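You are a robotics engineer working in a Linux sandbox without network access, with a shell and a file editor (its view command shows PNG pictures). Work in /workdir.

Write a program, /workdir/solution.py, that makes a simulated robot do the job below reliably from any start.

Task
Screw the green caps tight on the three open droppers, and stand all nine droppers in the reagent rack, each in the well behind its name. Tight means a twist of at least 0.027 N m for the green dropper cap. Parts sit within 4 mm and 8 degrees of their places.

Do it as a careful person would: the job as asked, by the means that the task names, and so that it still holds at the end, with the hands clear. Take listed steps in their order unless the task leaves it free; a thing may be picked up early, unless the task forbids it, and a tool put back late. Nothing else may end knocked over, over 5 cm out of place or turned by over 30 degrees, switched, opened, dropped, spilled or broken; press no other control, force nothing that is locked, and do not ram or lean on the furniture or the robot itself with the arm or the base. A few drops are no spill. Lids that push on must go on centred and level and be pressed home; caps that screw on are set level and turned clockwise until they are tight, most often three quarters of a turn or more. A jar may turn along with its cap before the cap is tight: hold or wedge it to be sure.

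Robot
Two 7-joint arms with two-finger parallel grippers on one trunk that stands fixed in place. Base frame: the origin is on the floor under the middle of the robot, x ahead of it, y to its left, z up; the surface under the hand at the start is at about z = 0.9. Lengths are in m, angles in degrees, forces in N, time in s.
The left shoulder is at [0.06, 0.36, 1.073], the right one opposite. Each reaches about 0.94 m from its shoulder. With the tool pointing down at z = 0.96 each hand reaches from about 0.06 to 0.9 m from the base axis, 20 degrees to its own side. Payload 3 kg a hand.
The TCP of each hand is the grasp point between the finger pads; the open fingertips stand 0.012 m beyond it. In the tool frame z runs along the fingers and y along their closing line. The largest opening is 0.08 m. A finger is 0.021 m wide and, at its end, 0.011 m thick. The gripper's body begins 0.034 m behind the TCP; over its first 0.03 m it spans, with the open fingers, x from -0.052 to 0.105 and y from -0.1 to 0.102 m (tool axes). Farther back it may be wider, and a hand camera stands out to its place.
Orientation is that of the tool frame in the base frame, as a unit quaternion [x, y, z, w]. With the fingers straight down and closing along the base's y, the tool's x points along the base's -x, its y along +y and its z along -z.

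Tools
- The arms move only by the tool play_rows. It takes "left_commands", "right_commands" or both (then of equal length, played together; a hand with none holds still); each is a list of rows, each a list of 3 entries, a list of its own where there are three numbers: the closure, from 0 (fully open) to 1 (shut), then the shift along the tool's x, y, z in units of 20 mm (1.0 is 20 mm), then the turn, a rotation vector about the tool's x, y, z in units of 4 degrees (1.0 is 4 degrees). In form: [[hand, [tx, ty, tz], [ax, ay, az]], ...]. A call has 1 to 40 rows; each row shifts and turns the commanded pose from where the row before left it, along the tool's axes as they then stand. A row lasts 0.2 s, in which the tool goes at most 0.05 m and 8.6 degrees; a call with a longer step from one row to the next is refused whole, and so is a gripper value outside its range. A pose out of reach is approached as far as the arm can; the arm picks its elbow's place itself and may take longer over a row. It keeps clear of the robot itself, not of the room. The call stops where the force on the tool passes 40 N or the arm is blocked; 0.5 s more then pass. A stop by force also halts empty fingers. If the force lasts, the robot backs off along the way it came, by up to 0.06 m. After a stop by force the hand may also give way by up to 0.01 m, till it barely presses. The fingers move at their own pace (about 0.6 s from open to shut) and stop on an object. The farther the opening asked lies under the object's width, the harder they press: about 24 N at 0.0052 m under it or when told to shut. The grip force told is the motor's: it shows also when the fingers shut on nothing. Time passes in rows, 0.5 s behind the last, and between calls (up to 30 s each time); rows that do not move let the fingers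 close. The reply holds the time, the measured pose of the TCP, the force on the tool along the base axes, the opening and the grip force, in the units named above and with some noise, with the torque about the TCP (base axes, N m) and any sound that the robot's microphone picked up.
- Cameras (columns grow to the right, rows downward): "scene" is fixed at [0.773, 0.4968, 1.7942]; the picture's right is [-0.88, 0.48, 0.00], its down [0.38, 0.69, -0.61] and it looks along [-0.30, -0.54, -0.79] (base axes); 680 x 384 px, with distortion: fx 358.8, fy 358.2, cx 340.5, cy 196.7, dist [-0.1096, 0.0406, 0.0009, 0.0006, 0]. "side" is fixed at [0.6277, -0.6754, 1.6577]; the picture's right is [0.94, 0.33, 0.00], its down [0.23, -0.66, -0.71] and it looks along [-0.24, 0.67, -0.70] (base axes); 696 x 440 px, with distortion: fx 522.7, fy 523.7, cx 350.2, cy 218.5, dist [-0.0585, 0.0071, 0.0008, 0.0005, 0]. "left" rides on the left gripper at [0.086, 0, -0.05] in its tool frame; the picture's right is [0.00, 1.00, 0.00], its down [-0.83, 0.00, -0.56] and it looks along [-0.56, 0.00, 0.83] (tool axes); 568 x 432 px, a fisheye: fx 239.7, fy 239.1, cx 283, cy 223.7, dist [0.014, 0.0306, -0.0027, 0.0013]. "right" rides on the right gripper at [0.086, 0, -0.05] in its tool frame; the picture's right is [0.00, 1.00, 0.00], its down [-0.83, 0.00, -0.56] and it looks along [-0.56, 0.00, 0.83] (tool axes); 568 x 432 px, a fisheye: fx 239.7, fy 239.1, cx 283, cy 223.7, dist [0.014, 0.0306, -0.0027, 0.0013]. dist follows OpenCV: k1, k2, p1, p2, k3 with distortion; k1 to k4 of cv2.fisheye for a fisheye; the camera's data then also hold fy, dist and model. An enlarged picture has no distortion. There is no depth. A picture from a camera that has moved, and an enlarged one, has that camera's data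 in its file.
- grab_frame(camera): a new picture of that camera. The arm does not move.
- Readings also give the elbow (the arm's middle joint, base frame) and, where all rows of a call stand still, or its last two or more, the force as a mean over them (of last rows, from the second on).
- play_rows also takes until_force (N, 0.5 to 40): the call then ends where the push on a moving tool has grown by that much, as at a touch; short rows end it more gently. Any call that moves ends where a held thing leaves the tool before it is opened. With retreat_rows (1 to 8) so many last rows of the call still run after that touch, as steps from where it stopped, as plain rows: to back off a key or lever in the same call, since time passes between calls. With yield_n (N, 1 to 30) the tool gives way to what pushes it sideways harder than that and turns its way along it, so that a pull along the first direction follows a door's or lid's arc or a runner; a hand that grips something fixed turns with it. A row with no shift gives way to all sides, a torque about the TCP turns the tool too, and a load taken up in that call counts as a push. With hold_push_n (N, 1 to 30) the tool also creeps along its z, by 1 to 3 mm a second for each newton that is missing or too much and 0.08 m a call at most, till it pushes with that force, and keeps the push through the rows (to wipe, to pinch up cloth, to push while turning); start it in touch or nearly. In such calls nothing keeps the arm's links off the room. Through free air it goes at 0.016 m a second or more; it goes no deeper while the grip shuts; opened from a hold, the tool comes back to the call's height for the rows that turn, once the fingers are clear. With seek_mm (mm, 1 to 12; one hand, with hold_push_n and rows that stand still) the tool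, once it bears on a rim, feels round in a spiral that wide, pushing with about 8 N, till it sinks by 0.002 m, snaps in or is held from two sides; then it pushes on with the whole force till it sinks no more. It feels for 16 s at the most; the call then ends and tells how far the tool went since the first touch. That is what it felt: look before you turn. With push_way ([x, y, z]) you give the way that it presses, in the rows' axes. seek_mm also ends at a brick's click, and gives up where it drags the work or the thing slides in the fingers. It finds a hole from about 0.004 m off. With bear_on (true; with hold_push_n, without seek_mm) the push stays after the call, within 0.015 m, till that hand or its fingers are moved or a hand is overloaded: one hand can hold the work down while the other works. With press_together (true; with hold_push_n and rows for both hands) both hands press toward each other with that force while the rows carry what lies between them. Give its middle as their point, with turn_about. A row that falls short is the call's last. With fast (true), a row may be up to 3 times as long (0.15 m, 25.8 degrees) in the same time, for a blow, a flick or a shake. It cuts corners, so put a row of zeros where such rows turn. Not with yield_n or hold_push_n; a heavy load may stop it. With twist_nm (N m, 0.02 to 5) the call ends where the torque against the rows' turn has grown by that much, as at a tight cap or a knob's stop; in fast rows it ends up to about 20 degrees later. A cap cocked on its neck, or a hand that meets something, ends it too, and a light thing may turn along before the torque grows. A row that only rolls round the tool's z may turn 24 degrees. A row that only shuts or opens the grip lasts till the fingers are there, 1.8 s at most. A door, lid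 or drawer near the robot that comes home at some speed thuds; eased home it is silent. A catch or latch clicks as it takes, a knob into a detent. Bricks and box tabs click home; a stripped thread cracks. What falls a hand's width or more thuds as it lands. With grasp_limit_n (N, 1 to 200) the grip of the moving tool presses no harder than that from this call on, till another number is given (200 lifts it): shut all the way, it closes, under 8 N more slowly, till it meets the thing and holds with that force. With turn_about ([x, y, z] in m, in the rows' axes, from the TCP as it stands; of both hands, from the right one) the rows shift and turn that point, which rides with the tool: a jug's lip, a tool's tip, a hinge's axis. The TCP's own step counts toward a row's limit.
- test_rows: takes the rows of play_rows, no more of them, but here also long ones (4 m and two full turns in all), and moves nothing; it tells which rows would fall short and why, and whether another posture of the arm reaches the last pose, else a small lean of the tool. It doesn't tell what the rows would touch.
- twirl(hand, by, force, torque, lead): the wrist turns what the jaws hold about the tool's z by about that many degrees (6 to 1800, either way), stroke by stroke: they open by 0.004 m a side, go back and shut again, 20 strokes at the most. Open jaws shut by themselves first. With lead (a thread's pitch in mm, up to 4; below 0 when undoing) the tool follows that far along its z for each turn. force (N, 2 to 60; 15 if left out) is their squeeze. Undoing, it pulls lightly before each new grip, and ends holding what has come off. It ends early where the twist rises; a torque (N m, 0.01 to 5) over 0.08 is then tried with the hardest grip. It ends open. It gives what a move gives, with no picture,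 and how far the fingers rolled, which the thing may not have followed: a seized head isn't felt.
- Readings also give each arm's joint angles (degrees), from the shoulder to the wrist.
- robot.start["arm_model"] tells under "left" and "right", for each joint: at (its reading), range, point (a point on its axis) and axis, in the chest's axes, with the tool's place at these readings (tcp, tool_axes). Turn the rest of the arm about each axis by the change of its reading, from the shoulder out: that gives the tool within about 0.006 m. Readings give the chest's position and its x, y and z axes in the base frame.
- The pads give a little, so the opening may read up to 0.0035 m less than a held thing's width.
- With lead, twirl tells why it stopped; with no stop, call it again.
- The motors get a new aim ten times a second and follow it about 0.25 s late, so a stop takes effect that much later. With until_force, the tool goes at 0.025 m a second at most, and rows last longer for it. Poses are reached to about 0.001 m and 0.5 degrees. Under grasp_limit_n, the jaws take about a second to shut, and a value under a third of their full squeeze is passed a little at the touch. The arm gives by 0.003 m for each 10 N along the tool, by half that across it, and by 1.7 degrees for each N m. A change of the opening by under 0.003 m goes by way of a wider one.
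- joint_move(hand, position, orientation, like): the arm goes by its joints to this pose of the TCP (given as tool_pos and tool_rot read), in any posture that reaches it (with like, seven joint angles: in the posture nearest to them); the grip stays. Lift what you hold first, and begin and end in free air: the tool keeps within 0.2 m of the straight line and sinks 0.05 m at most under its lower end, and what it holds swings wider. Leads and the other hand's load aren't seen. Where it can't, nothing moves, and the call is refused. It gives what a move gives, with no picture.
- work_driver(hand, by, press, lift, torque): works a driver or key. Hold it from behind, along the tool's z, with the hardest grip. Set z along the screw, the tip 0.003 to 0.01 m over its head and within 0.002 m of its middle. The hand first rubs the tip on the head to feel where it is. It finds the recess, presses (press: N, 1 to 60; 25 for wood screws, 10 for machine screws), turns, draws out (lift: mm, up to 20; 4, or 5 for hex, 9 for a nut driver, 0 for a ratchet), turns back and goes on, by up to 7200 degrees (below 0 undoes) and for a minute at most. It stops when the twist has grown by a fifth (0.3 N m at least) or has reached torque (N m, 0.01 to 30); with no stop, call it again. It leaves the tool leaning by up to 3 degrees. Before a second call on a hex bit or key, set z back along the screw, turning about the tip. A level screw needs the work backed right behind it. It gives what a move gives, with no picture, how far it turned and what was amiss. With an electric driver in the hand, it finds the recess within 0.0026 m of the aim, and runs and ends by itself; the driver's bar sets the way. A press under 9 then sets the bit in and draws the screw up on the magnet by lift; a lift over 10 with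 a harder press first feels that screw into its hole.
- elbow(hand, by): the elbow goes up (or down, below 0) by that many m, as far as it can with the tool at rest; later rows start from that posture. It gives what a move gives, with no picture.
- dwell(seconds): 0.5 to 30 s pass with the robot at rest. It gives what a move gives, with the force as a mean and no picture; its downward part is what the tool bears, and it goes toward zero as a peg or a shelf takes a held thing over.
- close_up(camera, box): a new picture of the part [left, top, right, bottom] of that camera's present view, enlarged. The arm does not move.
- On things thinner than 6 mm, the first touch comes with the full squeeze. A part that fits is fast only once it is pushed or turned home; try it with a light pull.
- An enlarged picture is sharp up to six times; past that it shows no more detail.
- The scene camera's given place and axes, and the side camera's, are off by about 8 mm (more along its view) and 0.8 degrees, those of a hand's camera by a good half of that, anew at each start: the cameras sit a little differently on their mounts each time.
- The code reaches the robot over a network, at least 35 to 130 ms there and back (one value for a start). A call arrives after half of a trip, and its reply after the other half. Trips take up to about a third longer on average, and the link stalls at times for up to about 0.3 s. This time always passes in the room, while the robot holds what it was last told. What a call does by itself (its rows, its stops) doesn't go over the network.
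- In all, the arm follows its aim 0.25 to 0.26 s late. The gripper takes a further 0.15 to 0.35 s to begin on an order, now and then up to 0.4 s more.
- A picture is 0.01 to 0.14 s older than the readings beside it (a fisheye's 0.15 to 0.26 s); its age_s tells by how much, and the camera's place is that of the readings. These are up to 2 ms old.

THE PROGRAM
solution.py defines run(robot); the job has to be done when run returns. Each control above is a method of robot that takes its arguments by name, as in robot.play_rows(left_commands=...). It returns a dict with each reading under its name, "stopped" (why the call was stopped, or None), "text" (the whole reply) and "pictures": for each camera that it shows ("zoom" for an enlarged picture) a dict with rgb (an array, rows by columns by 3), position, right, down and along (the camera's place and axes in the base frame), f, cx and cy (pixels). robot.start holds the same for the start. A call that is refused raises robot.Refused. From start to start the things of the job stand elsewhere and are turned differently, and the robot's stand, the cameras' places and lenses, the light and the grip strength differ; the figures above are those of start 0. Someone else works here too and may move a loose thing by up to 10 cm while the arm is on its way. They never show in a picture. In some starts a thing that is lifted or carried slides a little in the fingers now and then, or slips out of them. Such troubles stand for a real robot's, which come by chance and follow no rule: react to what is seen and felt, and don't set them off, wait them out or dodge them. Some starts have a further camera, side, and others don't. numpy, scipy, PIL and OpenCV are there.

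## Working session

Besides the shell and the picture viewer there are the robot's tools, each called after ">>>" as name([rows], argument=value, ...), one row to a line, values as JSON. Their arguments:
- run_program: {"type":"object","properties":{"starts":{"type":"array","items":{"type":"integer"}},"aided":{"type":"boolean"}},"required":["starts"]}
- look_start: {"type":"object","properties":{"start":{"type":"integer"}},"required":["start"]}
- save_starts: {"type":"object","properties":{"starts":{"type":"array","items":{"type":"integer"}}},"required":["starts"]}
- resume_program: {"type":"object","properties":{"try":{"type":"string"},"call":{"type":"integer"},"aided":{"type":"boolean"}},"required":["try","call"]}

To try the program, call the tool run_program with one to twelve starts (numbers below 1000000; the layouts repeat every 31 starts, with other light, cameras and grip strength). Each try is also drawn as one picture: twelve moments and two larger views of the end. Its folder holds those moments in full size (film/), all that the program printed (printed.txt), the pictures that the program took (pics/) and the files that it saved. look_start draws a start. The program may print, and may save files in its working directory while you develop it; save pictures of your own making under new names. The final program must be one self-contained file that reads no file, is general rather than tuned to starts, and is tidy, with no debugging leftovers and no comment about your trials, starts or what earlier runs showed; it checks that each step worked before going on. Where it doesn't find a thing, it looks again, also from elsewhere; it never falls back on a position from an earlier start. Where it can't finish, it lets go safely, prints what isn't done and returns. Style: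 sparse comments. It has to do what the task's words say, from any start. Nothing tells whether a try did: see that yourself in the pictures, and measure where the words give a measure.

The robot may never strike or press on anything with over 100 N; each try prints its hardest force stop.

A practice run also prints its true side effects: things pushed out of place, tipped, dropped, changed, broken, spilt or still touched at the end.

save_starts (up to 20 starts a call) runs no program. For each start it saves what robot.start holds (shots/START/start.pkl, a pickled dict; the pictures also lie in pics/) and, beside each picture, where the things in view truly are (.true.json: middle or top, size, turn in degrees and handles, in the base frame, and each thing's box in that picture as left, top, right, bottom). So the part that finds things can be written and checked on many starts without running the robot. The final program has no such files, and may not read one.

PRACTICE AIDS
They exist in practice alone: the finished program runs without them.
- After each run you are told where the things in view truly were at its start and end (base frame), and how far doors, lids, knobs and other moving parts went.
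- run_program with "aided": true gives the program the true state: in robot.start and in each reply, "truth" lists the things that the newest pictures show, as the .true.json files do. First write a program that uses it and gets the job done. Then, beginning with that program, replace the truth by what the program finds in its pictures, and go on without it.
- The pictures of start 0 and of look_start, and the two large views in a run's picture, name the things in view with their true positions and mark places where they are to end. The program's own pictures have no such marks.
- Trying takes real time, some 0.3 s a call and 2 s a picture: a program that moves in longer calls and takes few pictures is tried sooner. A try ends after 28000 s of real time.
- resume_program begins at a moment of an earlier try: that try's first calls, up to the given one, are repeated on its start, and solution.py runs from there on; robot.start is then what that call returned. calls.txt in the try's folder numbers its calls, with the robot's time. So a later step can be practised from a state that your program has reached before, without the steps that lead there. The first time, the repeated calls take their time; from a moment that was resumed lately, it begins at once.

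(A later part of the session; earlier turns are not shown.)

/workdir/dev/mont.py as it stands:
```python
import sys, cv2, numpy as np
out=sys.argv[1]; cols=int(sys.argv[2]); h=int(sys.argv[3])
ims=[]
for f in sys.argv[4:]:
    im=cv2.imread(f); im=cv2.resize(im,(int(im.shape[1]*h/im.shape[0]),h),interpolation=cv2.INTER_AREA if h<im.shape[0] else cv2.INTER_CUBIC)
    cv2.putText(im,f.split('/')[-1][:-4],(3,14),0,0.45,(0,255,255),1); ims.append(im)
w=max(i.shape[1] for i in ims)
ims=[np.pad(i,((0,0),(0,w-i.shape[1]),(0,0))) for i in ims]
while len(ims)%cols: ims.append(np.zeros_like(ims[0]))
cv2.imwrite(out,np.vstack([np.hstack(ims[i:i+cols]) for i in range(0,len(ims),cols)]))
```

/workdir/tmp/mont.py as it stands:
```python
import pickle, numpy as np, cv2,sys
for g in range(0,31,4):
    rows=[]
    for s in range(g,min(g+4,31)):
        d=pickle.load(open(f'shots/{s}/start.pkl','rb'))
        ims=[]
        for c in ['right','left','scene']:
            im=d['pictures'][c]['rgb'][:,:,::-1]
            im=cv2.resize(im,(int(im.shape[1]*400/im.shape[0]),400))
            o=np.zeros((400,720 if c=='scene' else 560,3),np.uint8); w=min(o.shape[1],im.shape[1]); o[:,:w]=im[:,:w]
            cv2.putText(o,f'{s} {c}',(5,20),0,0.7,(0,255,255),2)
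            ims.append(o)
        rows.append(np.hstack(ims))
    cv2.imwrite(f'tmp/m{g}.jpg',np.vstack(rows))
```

>>> run_program(starts=[1,3,12,15], aided=true)

```text
start 1: the program ran to its end; ended at 24 s after 27 calls; force stops 0; side effects: none; picture: runs/011_start1/film.png
truly, at the start (base frame, m): thiosulfate dropper middle [0.737, 0.179, 0.94], turned -64.0 degrees; alkalinity dye dropper middle [0.729, 0.087, 0.94], turned -94.0 degrees; acid titrant dropper middle [0.613, 0.007, 0.94], turned -112.0 degrees; dpd buffer dropper middle [0.534, -0.166, 0.94], turned -88.0 degrees; dpd dye dropper middle [0.587, -0.214, 0.94], turned -96.0 degrees; phenol red dropper middle [0.584, -0.06, 0.94], turned -9.0 degrees; calcium buffer dropper middle [0.663, -0.048, 0.94], turned -80.0 degrees; calcium dye dropper middle [0.727, -0.051, 0.94], turned 71.0 degrees; edta titrant dropper middle [0.706, -0.171, 0.94], turned -78.0 degrees; green dropper cap middle [0.728, 0.276, 0.913], turned -109.0 degrees; green dropper cap middle [0.832, 0.129, 0.913], turned -103.0 degrees; green dropper cap middle [0.676, 0.0, 0.913], turned 80.0 degrees; yellow dropper cap middle [0.587, -0.214, 0.971], turned -96.0 degrees; yellow dropper cap middle [0.534, -0.166, 0.971], turned -88.0 degrees; photometer vial middle [0.54, -0.27, 0.936], turned -90.0 degrees; photometer vial middle [0.53, -0.34, 0.936], turned -90.0 degrees
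truly, at the end (base frame, m): thiosulfate dropper middle [0.737, 0.179, 0.94], turned -64.0 degrees; alkalinity dye dropper middle [0.729, 0.087, 0.94], turned -94.0 degrees; acid titrant dropper middle [0.613, 0.007, 0.94], turned -112.0 degrees; dpd buffer dropper middle [0.534, -0.166, 0.94], turned -88.0 degrees; dpd dye dropper middle [0.587, -0.214, 0.94], turned -96.0 degrees; phenol red dropper middle [0.584, -0.06, 0.94], turned -9.0 degrees; calcium buffer dropper middle [0.663, -0.048, 0.94], turned -80.0 degrees; calcium dye dropper middle [0.727, -0.051, 0.94], turned 71.0 degrees; edta titrant dropper middle [0.706, -0.171, 0.94], turned -78.0 degrees; green dropper cap middle [0.728, 0.276, 0.913], turned -109.0 degrees; green dropper cap middle [0.832, 0.129, 0.913], turned -103.0 degrees; green dropper cap middle [0.676, 0.0, 0.913], turned 80.0 degrees; yellow dropper cap middle [0.587, -0.214, 0.971], turned -96.0 degrees; yellow dropper cap middle [0.534, -0.166, 0.971], turned -88.0 degrees; photometer vial middle [0.54, -0.27, 0.936], turned -90.0 degrees; photometer vial middle [0.53, -0.34, 0.936], turned -90.0 degrees
truly, parts that move: zero button slides from 0 (shut) to 3 (open) mm: -0 at the start, -0 to -0 on the way, -0 at the end; photometer lid turns from 0 (shut) to 88 (open) degrees: 0 at the start, 0 to 0 on the way, 0 at the end; power button slides from 0 (shut) to 3 (open) mm: -0 at the start, -0 to -0 on the way, -0 at the end
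right err [ 0.4 -1.6  1.6] [9.3, 14.8, 25.4, 86.0, -21.1, 84.9, 106.9]: t 7.4 dt 1.9 p [0.6204, -0.0816, 1.1716] yaw -70.0 lean [  5.1 -14.1] F [-0.3, 1.6, -0.1] T [0.02, -0.01, -0.02] w 0.08 
left err [-0.4 -0.8 -1.3] [9.0, 12.7, 20.1, 88.5, -4.5, 79.8, 99.4]: t 9.9 dt 1.7 p [0.6196, 0.0792, 1.1687] yaw 70.0 lean [-0.1  0.2] F [-0.7, 1.2, 0.5] T [0.0, -0.02, -0.01] w 0.08 
right err [-0.6 -2.1  1.2] [-10.4, -0.6, 10.2, 104.4, 0.0, 76.3, 69.7]: t 9.9 dt 1.7 p [0.6194, -0.3621, 1.1712] yaw -69.9 lean [-0.1 -0.1] F [0.5, 0.0, 0.4] T [-0.02, 0.03, 0.0] w 0.08 
left err [ 0.  -0.3 -0.3] [5.3, 25.7, 26.3, 71.1, -11.2, 85.8, 20.1]: t 12.9 dt 2.0 p [0.68, 0.0797, 1.1697] yaw -10.1 lean [-0.1  0.2] F [-0.1, 0.1, 0.0] T [0.04, -0.02, -0.01] w 0.08 
right err [ 0.4 -0.4  0.9] [-11.1, 10.9, 12.3, 90.0, -2.3, 79.3, -8.6]: t 12.9 dt 2.0 p [0.6804, -0.3604, 1.1709] yaw 10.0 lean [0.1 0.1] F [-0.5, -0.9, 0.7] T [0.0, -0.02, 0.01] w 0.08 
left err [ 2.4  1.9 -0.4] [-22.6, 12.0, 25.4, 89.8, -5.4, 79.2, -86.8]: t 15.8 dt 2.0 p [0.6824, 0.3619, 1.1696] yaw -90.2 lean [0.2 0.2] F [-0.5, 0.0, -0.3] T [-0.02, 0.0, 0.0] w 0.08 
right err [-1.3  0.6 -0.4] [4.5, 25.4, 27.2, 71.8, -11.4, 85.3, -59.6]: t 15.8 dt 2.0 p [0.6787, -0.0794, 1.1696] yaw 89.8 lean [0. 0.] F [0.0, -0.3, 0.2] T [-0.01, -0.01, -0.02] w 0.08 
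left err [ 0.5 -0.2  0.2] [-24.6, 24.0, 36.8, 78.9, -18.1, 72.2, -157.4]: t 18.7 dt 1.9 p [0.7605, 0.3198, 1.1702] yaw -170.1 lean [10.1  1.7] F [-0.6, 0.1, 0.0] T [-0.03, 0.01, 0.01] w 0.08 
right err [-0.3  0.2  0.2] [1.2, 32.7, 37.2, 67.2, -30.2, 75.4, -133.1]: t 18.7 dt 1.9 p [0.7397, -0.0598, 1.1702] yaw 170.2 lean [14.8 -2.5] F [0.0, 0.1, 0.5] T [-0.05, -0.02, -0.02] w 0.08 
left err [ 1.2 -0.4  0.5] [1.9, 33.0, 36.5, 66.3, -30.0, 75.8, -133.2]: t 21.3 dt 1.8 p [0.7412, 0.0596, 1.1705] yaw -169.9 lean [14.7  2.8] F [0.5, -0.1, -0.3] T [0.01, 0.0, -0.01] w 0.08 
right err [ 0.5 -0.5  0.4] [-23.5, 23.9, 35.3, 78.5, -17.5, 72.5, -157.9]: t 21.3 dt 1.8 p [0.7605, -0.3205, 1.1704] yaw 170.2 lean [ 9.9 -1.7] F [-0.3, -0.3, 0.7] T [-0.04, 0.01, -0.02] w 0.08 
left err [1.  0.6 1.3] [-12.9, -17.0, 33.0, 119.0, 9.5, 75.5, -113.7]: t 23.8 dt 1.7 p [0.501, 0.1606, 1.1713] yaw -130.3 lean [0. 0.] F [-1.0, -0.2, 0.2] T [0.01, 0.01, 0.03] w 0.08 
right err [ 2.9 -0.7 -0.3] [-27.7, -23.9, 34.4, 124.1, 13.5, 76.4, -129.2]: t 23.8 dt 1.7 p [0.5029, -0.2607, 1.1697] yaw 130.2 lean [-0.2 -0.2] F [0.4, -0.5, 0.2] T [0.01, -0.02, -0.04] w 0.08 
real 48.134116888046265 1797839406.374271

start 3: the program ran to its end; ended at 23 s after 27 calls; force stops 0; side effects: none; picture: runs/011_start3/film.png
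truly, at the start (base frame, m): thiosulfate dropper middle [0.64, 0.26, 0.941], turned -102.0 degrees; alkalinity dye dropper middle [0.667, 0.185, 0.941], turned -103.0 degrees; acid titrant dropper middle [0.64, 0.1, 0.941], turned -85.0 degrees; dpd buffer dropper middle [0.553, -0.215, 0.94], turned -94.0 degrees; dpd dye dropper middle [0.613, -0.074, 0.94], turned -74.0 degrees; phenol red dropper middle [0.64, 0.016, 0.94], turned -51.0 degrees; calcium buffer dropper middle [0.676, -0.09, 0.94], turned -106.0 degrees; calcium dye dropper middle [0.694, -0.156, 0.94], turned -76.0 degrees; edta titrant dropper middle [0.756, -0.208, 0.94], turned -82.0 degrees; green dropper cap middle [0.772, 0.228, 0.913], turned 77.0 degrees; green dropper cap middle [0.758, 0.148, 0.913], turned -94.0 degrees; green dropper cap middle [0.765, 0.003, 0.913], turned -64.0 degrees; yellow dropper cap middle [0.553, -0.215, 0.971], turned -94.0 degrees; photometer lid middle [0.751, -0.36, 0.991], turned to 0.0 degrees (shut 0.0, open 88.0); blue dropper cap middle [0.694, -0.156, 0.971], turned -76.0 degrees; blue dropper cap middle [0.756, -0.208, 0.971], turned -82.0 degrees
truly, at the end (base frame, m): thiosulfate dropper middle [0.64, 0.26, 0.941], turned -102.0 degrees; alkalinity dye dropper middle [0.667, 0.185, 0.941], turned -103.0 degrees; acid titrant dropper middle [0.64, 0.1, 0.941], turned -85.0 degrees; dpd buffer dropper middle [0.553, -0.215, 0.94], turned -94.0 degrees; dpd dye dropper middle [0.613, -0.074, 0.94], turned -74.0 degrees; phenol red dropper middle [0.64, 0.016, 0.94], turned -51.0 degrees; calcium buffer dropper middle [0.676, -0.09, 0.94], turned -106.0 degrees; calcium dye dropper middle [0.694, -0.156, 0.94], turned -76.0 degrees; edta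 titrant dropper middle [0.756, -0.208, 0.94], turned -82.0 degrees; green dropper cap middle [0.772, 0.228, 0.913], turned 77.0 degrees; green dropper cap middle [0.758, 0.148, 0.913], turned -94.0 degrees; green dropper cap middle [0.765, 0.003, 0.913], turned -64.0 degrees; yellow dropper cap middle [0.553, -0.215, 0.971], turned -94.0 degrees; photometer vial middle [0.54, -0.27, 0.936], turned -90.0 degrees; photometer vial middle [0.53, -0.34, 0.936], turned -90.0 degrees; red dropper cap middle [0.64, 0.016, 0.971], turned -51.0 degrees
truly, parts that move: photometer lid turns from 0 (shut) to 88 (open) degrees: 0 at the start, 0 to 0 on the way, 0 at the end; zero button slides from 0 (shut) to 3 (open) mm: -0 at the start, -0 to -0 on the way, -0 at the end; power button slides from 0 (shut) to 3 (open) mm: -0 at the start, -0 to -0 on the way, -0 at the end
.3  0.  -2.1] [8.7, 14.9, 26.2, 86.6, -21.3, 84.2, 107.4]: t 7.2 dt 1.9 p [0.6203, -0.08, 1.1679] yaw -70.1 lean [  5.3 -14. ] F [-0.1, 0.3, -0.3] T [0.0, -0.02, 0.03] w 0.0798 
left err [-1.5 -1.4  1.5] [11.6, 12.3, 17.1, 88.4, -3.5, 80.0, 99.0]: t 9.5 dt 1.6 p [0.6185, 0.0786, 1.1715] yaw 70.0 lean [-0.1 -0.1] F [-0.3, -0.2, -0.1] T [-0.02, 0.02, 0.0] w 0.0802 
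right err [ 1.3 -0.6 -0.1] [-11.1, -0.3, 11.0, 104.3, 0.2, 76.0, 69.8]: t 9.5 dt 1.6 p [0.6213, -0.3606, 1.1699] yaw -70.0 lean [0.1 0.1] F [-0.4, 0.5, -0.2] T [-0.05, 0.01, 0.0] w 0.0798 
left err [-0.7 -0.7  0.2] [7.5, 25.2, 23.2, 71.2, -9.9, 85.6, 19.7]: t 12.3 dt 1.9 p [0.6793, 0.0793, 1.1702] yaw -9.9 lean [0.  0.3] F [-0.2, 0.3, 0.4] T [0.01, 0.0, 0.0] w 0.0802 
right err [-0.4 -0.1  0.5] [-11.8, 10.8, 13.1, 90.3, -2.4, 79.2, -8.3]: t 12.3 dt 1.9 p [0.6796, -0.3601, 1.1705] yaw 9.9 lean [0. 0.] F [0.0, 0.0, 0.3] T [0.01, 0.01, 0.01] w 0.0798 
left err [-0.5 -0.7 -0.9] [-19.5, 11.2, 21.9, 90.5, -4.4, 79.0, -87.2]: t 15.1 dt 2.0 p [0.6795, 0.3593, 1.1691] yaw -90.0 lean [0.  0.2] F [-1.1, 0.2, 0.3] T [-0.01, 0.0, -0.02] w 0.0802 
right err [ 1.6 -2.4  2.2] [3.9, 26.0, 27.9, 70.7, -11.9, 86.0, -59.8]: t 15.1 dt 2.0 p [0.6816, -0.0824, 1.1722] yaw 90.0 lean [ 0. -0.] F [0.3, -0.1, 1.2] T [-0.05, -0.02, 0.02] w 0.0798 
left err [ 0.8  0.3 -0.9] [-19.8, 22.8, 30.2, 79.0, -14.9, 71.6, -159.0]: t 17.8 dt 1.9 p [0.7608, 0.3203, 1.1691] yaw -170.0 lean [10.1  1.7] F [-0.7, 0.4, 0.4] T [0.01, 0.0, 0.01] w 0.0802 
right err [-0.7 -1.2  0.3] [0.6, 32.5, 37.7, 67.6, -30.3, 75.3, -133.1]: t 17.8 dt 1.9 p [0.7393, -0.0612, 1.1703] yaw 170.0 lean [14.8 -2.5] F [0.0, -0.4, -0.6] T [-0.02, 0.02, -0.02] w 0.0798 
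left err [-0.9  0.6  1.6] [4.5, 31.3, 31.7, 67.3, -26.6, 74.8, -134.7]: t 20.2 dt 1.7 p [0.7391, 0.0606, 1.1716] yaw -170.2 lean [14.6  2.6] F [0.5, 0.7, 0.3] T [0.01, 0.02, 0.01] w 0.0802 
right err [-0.7 -3.  -1.5] [-24.3, 23.6, 35.8, 79.3, -17.4, 72.1, -157.7]: t 20.2 dt 1.7 p [0.7593, -0.323, 1.1685] yaw 169.8 lean [ 9.8 -1.6] F [-1.1, -0.1, 0.2] T [0.0, 0.06, 0.01] w 0.0798 
left err [ 1.8 -1.8 -0.4] [-7.1, -15.6, 28.2, 119.0, 7.7, 75.1, -111.8]: t 22.5 dt 1.7 p [0.5018, 0.1582, 1.1696] yaw -130.1 lean [-0.1 -0. ] F [0.2, 0.4, 0.5] T [-0.01, 0.03, 0.0] w 0.0802 
right err [-1.1 -1.1  2.6] [-28.3, -24.9, 34.5, 124.3, 14.2, 77.1, -129.5]: t 22.5 dt 1.7 p [0.4989, -0.2611, 1.1726] yaw 129.9 lean [-0.1  0. ] F [0.4, 0.1, -1.1] T [-0.01, -0.01, 0.05] w 0.0798 
real 46.31518530845642 1797839406.1045241

start 12: the program ran to its end; ended at 24 s after 27 calls; force stops 0; side effects: none; picture: runs/011_start12/film.png
truly, at the start (base frame, m): thiosulfate dropper middle [0.64, 0.36, 0.941], turned -102.0 degrees; alkalinity dye dropper middle [0.652, 0.28, 0.941], turned -70.0 degrees; acid titrant dropper middle [0.69, 0.111, 0.94], turned -78.0 degrees; dpd buffer dropper middle [0.634, 0.017, 0.94], turned -95.0 degrees; dpd dye dropper middle [0.657, -0.171, 0.94], turned -109.0 degrees; phenol red dropper middle [0.604, 0.093, 0.94], turned 29.0 degrees; calcium buffer dropper middle [0.654, 0.064, 0.94], turned -102.0 degrees; calcium dye dropper middle [0.642, -0.065, 0.94], turned -50.0 degrees; edta titrant dropper middle [0.742, 0.014, 0.94], turned -177.0 degrees; green dropper cap middle [0.789, 0.324, 0.913], turned -95.0 degrees; green dropper cap middle [0.748, 0.222, 0.913], turned -97.0 degrees; green dropper cap middle [0.779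, 0.095, 0.913], turned -123.0 degrees; blue dropper cap middle [0.642, -0.065, 0.971], turned -50.0 degrees; yellow dropper cap middle [0.657, -0.171, 0.971], turned -109.0 degrees; yellow dropper cap middle [0.634, 0.017, 0.971], turned -95.0 degrees; blue dropper cap middle [0.742, 0.014, 0.971], turned -177.0 degrees
truly, at the end (base frame, m): thiosulfate dropper middle [0.64, 0.36, 0.941], turned -102.0 degrees; alkalinity dye dropper middle [0.652, 0.28, 0.941], turned -70.0 degrees; acid titrant dropper middle [0.69, 0.111, 0.94], turned -78.0 degrees; dpd buffer dropper middle [0.634, 0.017, 0.94], turned -95.0 degrees; dpd dye dropper middle [0.657, -0.171, 0.94], turned -109.0 degrees; phenol red dropper middle [0.604, 0.093, 0.94], turned 29.0 degrees; calcium buffer dropper middle [0.654, 0.064, 0.94], turned -102.0 degrees; calcium dye dropper middle [0.642, -0.065, 0.94], turned -50.0 degrees; edta titrant dropper middle [0.742, 0.014, 0.94], turned -177.0 degrees; green dropper cap middle [0.789, 0.324, 0.913], turned -95.0 degrees; green dropper cap middle [0.748, 0.222, 0.913], turned -97.0 degrees; green dropper cap middle [0.779, 0.095, 0.913], turned -123.0 degrees; red dropper cap middle [0.604, 0.093, 0.971], turned 29.0 degrees; photometer vial middle [0.53, -0.24, 0.936], turned -90.0 degrees; chlorine comparator middle [0.528, 0.054, 0.947], turned -96.0 degrees; photometer vial middle [0.54, -0.17, 0.936], turned -90.0 degrees
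truly, parts that move: power button slides from 0 (shut) to 3 (open) mm: -0 at the start, -0 to -0 on the way, -0 at the end; read button slides from 0 (shut) to 3 (open) mm: -0 at the start, -0 to -0 on the way, -0 at the end; photometer lid turns from 0 (shut) to 88 (open) degrees: 0 at the start, 0 to 0 on the way, 0 at the end; zero button slides from 0 (shut) to 3 (open) mm: -0 at the start, -0 to -0 on the way, -0 at the end
6] [15.2, 14.4, 18.6, 86.2, -19.4, 84.2, 106.1]: t 7.9 dt 2.0 p [0.6208, -0.0806, 1.1684] yaw -70.0 lean [  5.1 -14.1] F [0.1, 0.6, 0.3] T [-0.02, 0.0, -0.03] w 0.0803 
left err [ 1.1  1.8 -1.3] [4.7, 13.0, 24.8, 88.6, -5.7, 79.7, 100.1]: t 10.4 dt 1.8 p [0.6211, 0.0818, 1.1687] yaw 70.2 lean [0.1 0.2] F [0.6, 0.6, -0.3] T [0.0, -0.02, 0.0] w 0.0801 
right err [-0.5  0.4 -2.8] [-4.0, -0.8, 4.0, 105.3, 0.1, 75.3, 69.8]: t 10.4 dt 1.8 p [0.6195, -0.3596, 1.1672] yaw -69.8 lean [0.3 0.1] F [-0.4, 0.4, -0.4] T [-0.01, -0.02, 0.02] w 0.0803 
left err [-0.4  0.7 -0.4] [1.9, 26.4, 30.9, 71.3, -13.2, 85.9, 21.2]: t 13.3 dt 2.1 p [0.6796, 0.0807, 1.1696] yaw -9.9 lean [-0.1  0. ] F [-0.1, -0.7, 0.2] T [-0.02, 0.02, -0.02] w 0.0801 
right err [-0.3 -0.2 -0.7] [-5.5, 10.6, 6.1, 90.5, -1.0, 78.9, -9.4]: t 13.3 dt 2.1 p [0.6797, -0.3602, 1.1693] yaw 10.0 lean [0.1 0.1] F [0.0, 0.4, 0.2] T [0.0, -0.01, -0.02] w 0.0803 
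left err [ 1.6 -0.3  1. ] [-30.2, 13.0, 34.3, 89.4, -7.5, 79.9, -85.3]: t 16.2 dt 2.2 p [0.6816, 0.3597, 1.171] yaw -90.1 lean [-0.2  0. ] F [-0.7, 0.3, -0.4] T [-0.01, -0.01, -0.06] w 0.0801 
right err [ 0.   0.1 -1.1] [8.4, 24.8, 21.6, 71.7, -8.9, 85.0, -61.2]: t 16.2 dt 2.2 p [0.68, -0.0799, 1.1689] yaw 90.2 lean [ 0.1 -0.1] F [-0.5, 0.2, 0.3] T [-0.01, -0.02, -0.01] w 0.0803 
left err [0.2 0.5 0.2] [-30.2, 26.4, 45.1, 78.2, -22.9, 73.9, -154.8]: t 19.1 dt 2.1 p [0.7602, 0.3205, 1.1702] yaw -169.8 lean [9.8 1.9] F [-0.6, -0.1, 0.3] T [-0.02, 0.01, -0.01] w 0.0801 
right err [-1.  -1.  -0.2] [5.8, 30.7, 29.4, 67.9, -25.0, 74.0, -135.2]: t 19.1 dt 2.1 p [0.739, -0.061, 1.1698] yaw 170.0 lean [14.5 -2.4] F [-0.3, -0.3, 0.9] T [0.03, 0.03, 0.0] w 0.0803 
left err [ 0.8 -0.4  1. ] [-1.9, 34.7, 42.9, 66.1, -33.6, 77.0, -131.9]: t 21.6 dt 1.8 p [0.7408, 0.0596, 1.171] yaw -170.0 lean [14.5  2.3] F [0.0, -0.2, 0.8] T [-0.02, -0.01, -0.02] w 0.0801 
right err [-1.8  1.9  0.8] [-16.9, 21.8, 26.6, 79.4, -13.2, 71.7, -159.8]: t 21.6 dt 1.8 p [0.7582, -0.3181, 1.1708] yaw 170.1 lean [ 9.8 -1.7] F [0.0, 0.4, -0.2] T [-0.02, 0.03, 0.0] w 0.0803 
left err [ 0.7 -0.7  1.1] [-22.4, -19.1, 41.1, 118.8, 12.8, 76.2, -116.1]: t 24.1 dt 1.8 p [0.5007, 0.1593, 1.1711] yaw -129.9 lean [-0.1 -0. ] F [-0.4, 0.1, 0.2] T [0.0, 0.0, -0.01] w 0.0801 
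right err [-1.   0.   1.3] [-16.3, -22.3, 24.9, 124.8, 9.4, 75.7, -125.5]: t 24.1 dt 1.8 p [0.499, -0.26, 1.1713] yaw 130.2 lean [ 0.1 -0. ] F [-0.5, -0.4, -0.2] T [-0.01, -0.01, 0.0] w 0.0803 
real 50.66673731803894 1797839406.0300543

start 15: the program ran to its end; ended at 23 s after 27 calls; force stops 0; side effects: none; picture: runs/011_start15/film.png
truly, at the start (base frame, m): thiosulfate dropper middle [0.541, 0.288, 0.94], turned -94.0 degrees; alkalinity dye dropper middle [0.652, 0.13, 0.941], turned -70.0 degrees; acid titrant dropper middle [0.655, 0.07, 0.941], turned 137.0 degrees; dpd buffer dropper middle [0.53, -0.217, 0.94], turned -52.0 degrees; dpd dye dropper middle [0.653, -0.181, 0.94], turned 154.0 degrees; phenol red dropper middle [0.639, -0.067, 0.94], turned 32.0 degrees; calcium buffer dropper middle [0.691, -0.106, 0.94], turned 52.0 degrees; calcium dye dropper middle [0.69, -0.254, 0.94], turned 133.0 degrees; edta titrant dropper middle [0.721, -0.182, 0.94], turned -93.0 degrees; green dropper cap middle [0.773, 0.165, 0.913], turned -112.0 degrees; green dropper cap middle [0.753, 0.08, 0.913], turned -112.0 degrees; green dropper cap middle [0.712, -0.056, 0.913], turned -56.0 degrees; yellow dropper cap middle [0.53, -0.217, 0.971], turned -52.0 degrees; photometer vial middle [0.54, -0.32, 0.936], turned -90.0 degrees; yellow dropper cap middle [0.653, -0.181, 0.971], turned 154.0 degrees; blue dropper cap middle [0.69, -0.254, 0.971], turned 133.0 degrees
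truly, at the end (base frame, m): thiosulfate dropper middle [0.541, 0.288, 0.94], turned -94.0 degrees; alkalinity dye dropper middle [0.652, 0.13, 0.941], turned -70.0 degrees; acid titrant dropper middle [0.655, 0.07, 0.941], turned 137.0 degrees; dpd buffer dropper middle [0.53, -0.217, 0.94], turned -52.0 degrees; dpd dye dropper middle [0.653, -0.181, 0.94], turned 154.0 degrees; phenol red dropper middle [0.639, -0.067, 0.94], turned 32.0 degrees; calcium buffer dropper middle [0.691, -0.106, 0.94], turned 52.0 degrees; calcium dye dropper middle [0.69, -0.254, 0.94], turned 133.0 degrees; edta titrant dropper middle [0.721, -0.182, 0.94], turned -93.0 degrees; green dropper cap middle [0.773, 0.165, 0.913], turned -112.0 degrees; green dropper cap middle [0.753, 0.08, 0.913], turned -112.0 degrees; green dropper cap middle [0.712, -0.056, 0.913], turned -56.0 degrees; yellow dropper cap middle [0.53, -0.217, 0.971], turned -52.0 degrees; photometer vial middle [0.54, -0.32, 0.936], turned -90.0 degrees; yellow dropper cap middle [0.653, -0.181, 0.971], turned 154.0 degrees; photometer vial middle [0.53, -0.39, 0.936], turned -90.0 degrees
truly, parts that move: photometer lid turns from 0 (shut) to 88 (open) degrees: 0 at the start, 0 to 0 on the way, 0 at the end; zero button slides from 0 (shut) to 3 (open) mm: -0 at the start, -0 to -0 on the way, -0 at the end; power button slides from 0 (shut) to 3 (open) mm: -0 at the start, -0 to -0 on the way, -0 at the end
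 -0.6  0.2] [9.7, 14.9, 25.1, 86.0, -21.0, 84.7, 107.0]: t 6.9 dt 1.9 p [0.6206, -0.0806, 1.1702] yaw -70.0 lean [  5.2 -14. ] F [0.3, -0.4, 0.6] T [-0.01, -0.01, 0.0] w 0.08 
left err [0.2 0.7 0.8] [7.5, 12.7, 21.6, 88.3, -4.6, 80.1, 99.5]: t 9.4 dt 1.7 p [0.6202, 0.0807, 1.1708] yaw 70.0 lean [-0.3 -0. ] F [-0.4, 0.3, 0.5] T [-0.03, -0.01, 0.02] w 0.0798 
right err [-0.1  0.1  0.9] [-10.0, -0.5, 10.0, 104.3, 0.2, 76.3, 69.7]: t 9.4 dt 1.7 p [0.6199, -0.3599, 1.1709] yaw -69.8 lean [-0.1  0.1] F [0.1, 0.2, -0.5] T [0.0, -0.04, -0.02] w 0.08 
left err [ 0.2 -0.1  0.1] [4.4, 26.2, 27.7, 70.6, -11.8, 86.2, 20.5]: t 12.2 dt 2.0 p [0.6802, 0.0799, 1.1701] yaw -9.9 lean [-0.3  0. ] F [0.4, 0.9, 0.4] T [0.02, -0.04, -0.02] w 0.0798 
right err [-0.1  0.5 -0.3] [-10.7, 10.8, 12.0, 90.3, -2.5, 79.1, -8.2]: t 12.2 dt 2.0 p [0.6799, -0.3595, 1.1697] yaw 9.9 lean [ 0.  -0.2] F [0.1, -0.5, -1.1] T [-0.02, 0.01, 0.02] w 0.08 
left err [0.2 0.  0.3] [-24.0, 11.9, 27.0, 90.0, -5.2, 79.5, -86.5]: t 15.0 dt 2.0 p [0.6802, 0.36, 1.1703] yaw -89.8 lean [-0.1 -0.2] F [-0.1, -0.1, -0.2] T [0.0, -0.02, -0.02] w 0.0798 
right err [-0.6  0.6 -0.4] [4.7, 25.5, 27.0, 71.6, -11.5, 85.3, -59.7]: t 15.0 dt 2.0 p [0.6794, -0.0794, 1.1696] yaw 90.0 lean [ 0.2 -0.1] F [-0.7, -0.8, 0.1] T [0.0, 0.01, -0.01] w 0.08 
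left err [ 0.3  0.2 -0.5] [-25.6, 24.4, 38.3, 78.7, -19.3, 72.7, -156.7]: t 17.9 dt 2.1 p [0.7603, 0.3202, 1.1695] yaw -169.9 lean [9.9 2. ] F [0.8, 0.0, -0.8] T [-0.02, 0.01, -0.01] w 0.0798 
right err [ 0.2 -0.7  0.3] [1.3, 33.1, 37.4, 66.5, -30.4, 76.1, -133.0]: t 17.9 dt 2.1 p [0.7402, -0.0607, 1.1703] yaw 169.8 lean [14.5 -2.7] F [0.6, -0.5, 0.1] T [0.01, 0.01, -0.02] w 0.08 
left err [-0.2 -0.4  0.3] [0.9, 33.1, 37.9, 66.7, -30.6, 75.9, -133.0]: t 20.3 dt 1.7 p [0.7398, 0.0596, 1.1703] yaw -170.1 lean [14.6  2.6] F [-0.7, 0.6, -1.2] T [0.0, -0.01, 0.0] w 0.0798 
right err [ 0.5 -0.6  0.4] [-23.8, 23.8, 35.6, 78.7, -17.5, 72.4, -157.8]: t 20.3 dt 1.7 p [0.7605, -0.3206, 1.1704] yaw 170.1 lean [ 9.9 -1.7] F [-0.4, 0.2, 0.2] T [0.02, 0.01, 0.05] w 0.08 
left err [0.5 1.3 1.7] [-16.6, -17.7, 36.0, 118.9, 10.8, 76.0, -114.5]: t 22.8 dt 1.8 p [0.5005, 0.1613, 1.1717] yaw -129.9 lean [-0.2 -0.1] F [0.3, -0.2, 0.1] T [-0.02, 0.01, -0.02] w 0.0798 
right err [ 2.4 -0.8 -0.8] [-27.0, -24.0, 33.7, 124.5, 13.3, 76.1, -128.9]: t 22.8 dt 1.8 p [0.5024, -0.2608, 1.1692] yaw 130.1 lean [ 0.2 -0.2] F [0.6, -0.1, -0.1] T [0.0, 0.01, -0.02] w 0.08 
real 49.353962898254395 1797839405.2694201
```

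```bash
cd /workdir; ls -d runs/* | tail -4; d=$(ls -d runs/* | tail -1); ls $d; cat $d/printed.txt | cut -c1-250; for d in $(ls -d runs/* | tail -4); do tail -1 $d/printed.txt; done;  python3 dev/mont.py tmp/a.jpg 5 290 $(ls $d/pics/*.png | grep -v 000_)
```

```text
runs/011_start1
runs/011_start12
runs/011_start15
runs/011_start3
calls.txt
film
film.png
pics
printed.txt
solution.py
truth.json
left err [-2.3 -0.5 -0.3] [21.3, -16.9, 13.6, 121.8, 4.1, 74.7, 33.2]: t 2.2 dt 1.8 p [0.4377, 0.0795, 1.1697] yaw -0.0 lean [0. 0.] F [-0.7, -0.5, 0.3] T [0.01, 0.0, -0.02] w 0.0802 
right err [ 1.3  1.9 -1.4] [1.8, -32.4, -1.2, 135.7, -0.7, 76.7, 0.9]: t 2.2 dt 1.8 p [0.4413, -0.3581, 1.1686] yaw -0.0 lean [0. 0.] F [0.3, -0.2, 0.1] T [0.01, -0.01, 0.0] w 0.0798 
left err [ 1.4 -0.5  0.2] [9.5, -32.7, -7.6, 135.4, -4.2, 77.0, 4.0]: t 4.6 dt 1.8 p [0.4414, 0.3595, 1.1702] yaw -0.0 lean [0. 0.] F [0.8, 0.0, 0.0] T [-0.01, -0.02, 0.01] w 0.0802 
right err [-1.9 -1.4 -0.5] [11.6, -17.9, 21.8, 121.8, 6.8, 75.0, 30.7]: t 4.6 dt 1.8 p [0.4381, -0.0814, 1.1695] yaw -0.0 lean [0. 0.] F [0.7, -0.1, -0.5] T [0.01, -0.01, -0.03] w 0.0798 
left err [ 0.8 -0.1 -1.2] [-1.5, -3.1, 5.8, 109.3, -15.1, 70.2, 79.2]: t 7.2 dt 1.9 p [0.6208, 0.3599, 1.1688] yaw 70.2 lean [ 5.1 14. ] F [-0.5, -0.4, -0.2] T [-0.03, 0.01, -0.02] w 0.0802 
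right err [ 0.3  0.  -2.1] [8.7, 14.9, 26.2, 86.6, -21.3, 84.2, 107.4]: t 7.2 dt 1.9 p [0.6203, -0.08, 1.1679] yaw -70.1 lean [  5.3 -14. ] F [-0.1, 0.3, -0.3] T [0.0, -0.02, 0.03] w 0.0798 
left err [-1.5 -1.4  1.5] [11.6, 12.3, 17.1, 88.4, -3.5, 80.0, 99.0]: t 9.5 dt 1.6 p [0.6185, 0.0786, 1.1715] yaw 70.0 lean [-0.1 -0.1] F [-0.3, -0.2, -0.1] T [-0.02, 0.02, 0.0] w 0.0802 
right err [ 1.3 -0.6 -0.1] [-11.1, -0.3, 11.0, 104.3, 0.2, 76.0, 69.8]: t 9.5 dt 1.6 p [0.6213, -0.3606, 1.1699] yaw -70.0 lean [0.1 0.1] F [-0.4, 0.5, -0.2] T [-0.05, 0.01, 0.0] w 0.0798 
left err [-0.7 -0.7  0.2] [7.5, 25.2, 23.2, 71.2, -9.9, 85.6, 19.7]: t 12.3 dt 1.9 p [0.6793, 0.0793, 1.1702] yaw -9.9 lean [0.  0.3] F [-0.2, 0.3, 0.4] T [0.01, 0.0, 0.0] w 0.0802 
right err [-0.4 -0.1  0.5] [-11.8, 10.8, 13.1, 90.3, -2.4, 79.2, -8.3]: t 12.3 dt 1.9 p [0.6796, -0.3601, 1.1705] yaw 9.9 lean [0. 0.] F [0.0, 0.0, 0.3] T [0.01, 0.01, 0.01] w 0.0798 
left err [-0.5 -0.7 -0.9] [-19.5, 11.2, 21.9, 90.5, -4.4, 79.0, -87.2]: t 15.1 dt 2.0 p [0.6795, 0.3593, 1.1691] yaw -90.0 lean [0.  0.2] F [-1.1, 0.2, 0.3] T [-0.01, 0.0, -0.02] w 0.0802 
right err [ 1.6 -2.4  2.2] [3.9, 26.0, 27.9, 70.7, -11.9, 86.0, -59.8]: t 15.1 dt 2.0 p [0.6816, -0.0824, 1.1722] yaw 90.0 lean [ 0. -0.] F [0.3, -0.1, 1.2] T [-0.05, -0.02, 0.02] w 0.0798 
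left err [ 0.8  0.3 -0.9] [-19.8, 22.8, 30.2, 79.0, -14.9, 71.6, -159.0]: t 17.8 dt 1.9 p [0.7608, 0.3203, 1.1691] yaw -170.0 lean [10.1  1.7] F [-0.7, 0.4, 0.4] T [0.01, 0.0, 0.01] w 0.0802 
right err [-0.7 -1.2  0.3] [0.6, 32.5, 37.7, 67.6, -30.3, 75.3, -133.1]: t 17.8 dt 1.9 p [0.7393, -0.0612, 1.1703] yaw 170.0 lean [14.8 -2.5] F [0.0, -0.4, -0.6] T [-0.02, 0.02, -0.02] w 0.0798 
left err [-0.9  0.6  1.6] [4.5, 31.3, 31.7, 67.3, -26.6, 74.8, -134.7]: t 20.2 dt 1.7 p [0.7391, 0.0606, 1.1716] yaw -170.2 lean [14.6  2.6] F [0.5, 0.7, 0.3] T [0.01, 0.02, 0.01] w 0.0802 
right err [-0.7 -3.  -1.5] [-24.3, 23.6, 35.8, 79.3, -17.4, 72.1, -157.7]: t 20.2 dt 1.7 p [0.7593, -0.323, 1.1685] yaw 169.8 lean [ 9.8 -1.6] F [-1.1, -0.1, 0.2] T [0.0, 0.06, 0.01] w 0.0798 
left err [ 1.8 -1.8 -0.4] [-7.1, -15.6, 28.2, 119.0, 7.7, 75.1, -111.8]: t 22.5 dt 1.7 p [0.5018, 0.1582, 1.1696] yaw -130.1 lean [-0.1 -0. ] F [0.2, 0.4, 0.5] T [-0.01, 0.03, 0.0] w 0.0802 
right err [-1.1 -1.1  2.6] [-28.3, -24.9, 34.5, 124.3, 14.2, 77.1, -129.5]: t 22.5 dt 1.7 p [0.4989, -0.2611, 1.1726] yaw 129.9 lean [-0.1  0. ] F [0.4, 0.1, -1.1] T [-0.01, -0.01, 0.05] w 0.0798 
real 46.31518530845642 1797839406.1045241
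real 48.134116888046265 1797839406.374271
real 50.66673731803894 1797839406.0300543
real 49.353962898254395 1797839405.2694201
real 46.31518530845642 1797839406.1045241
```

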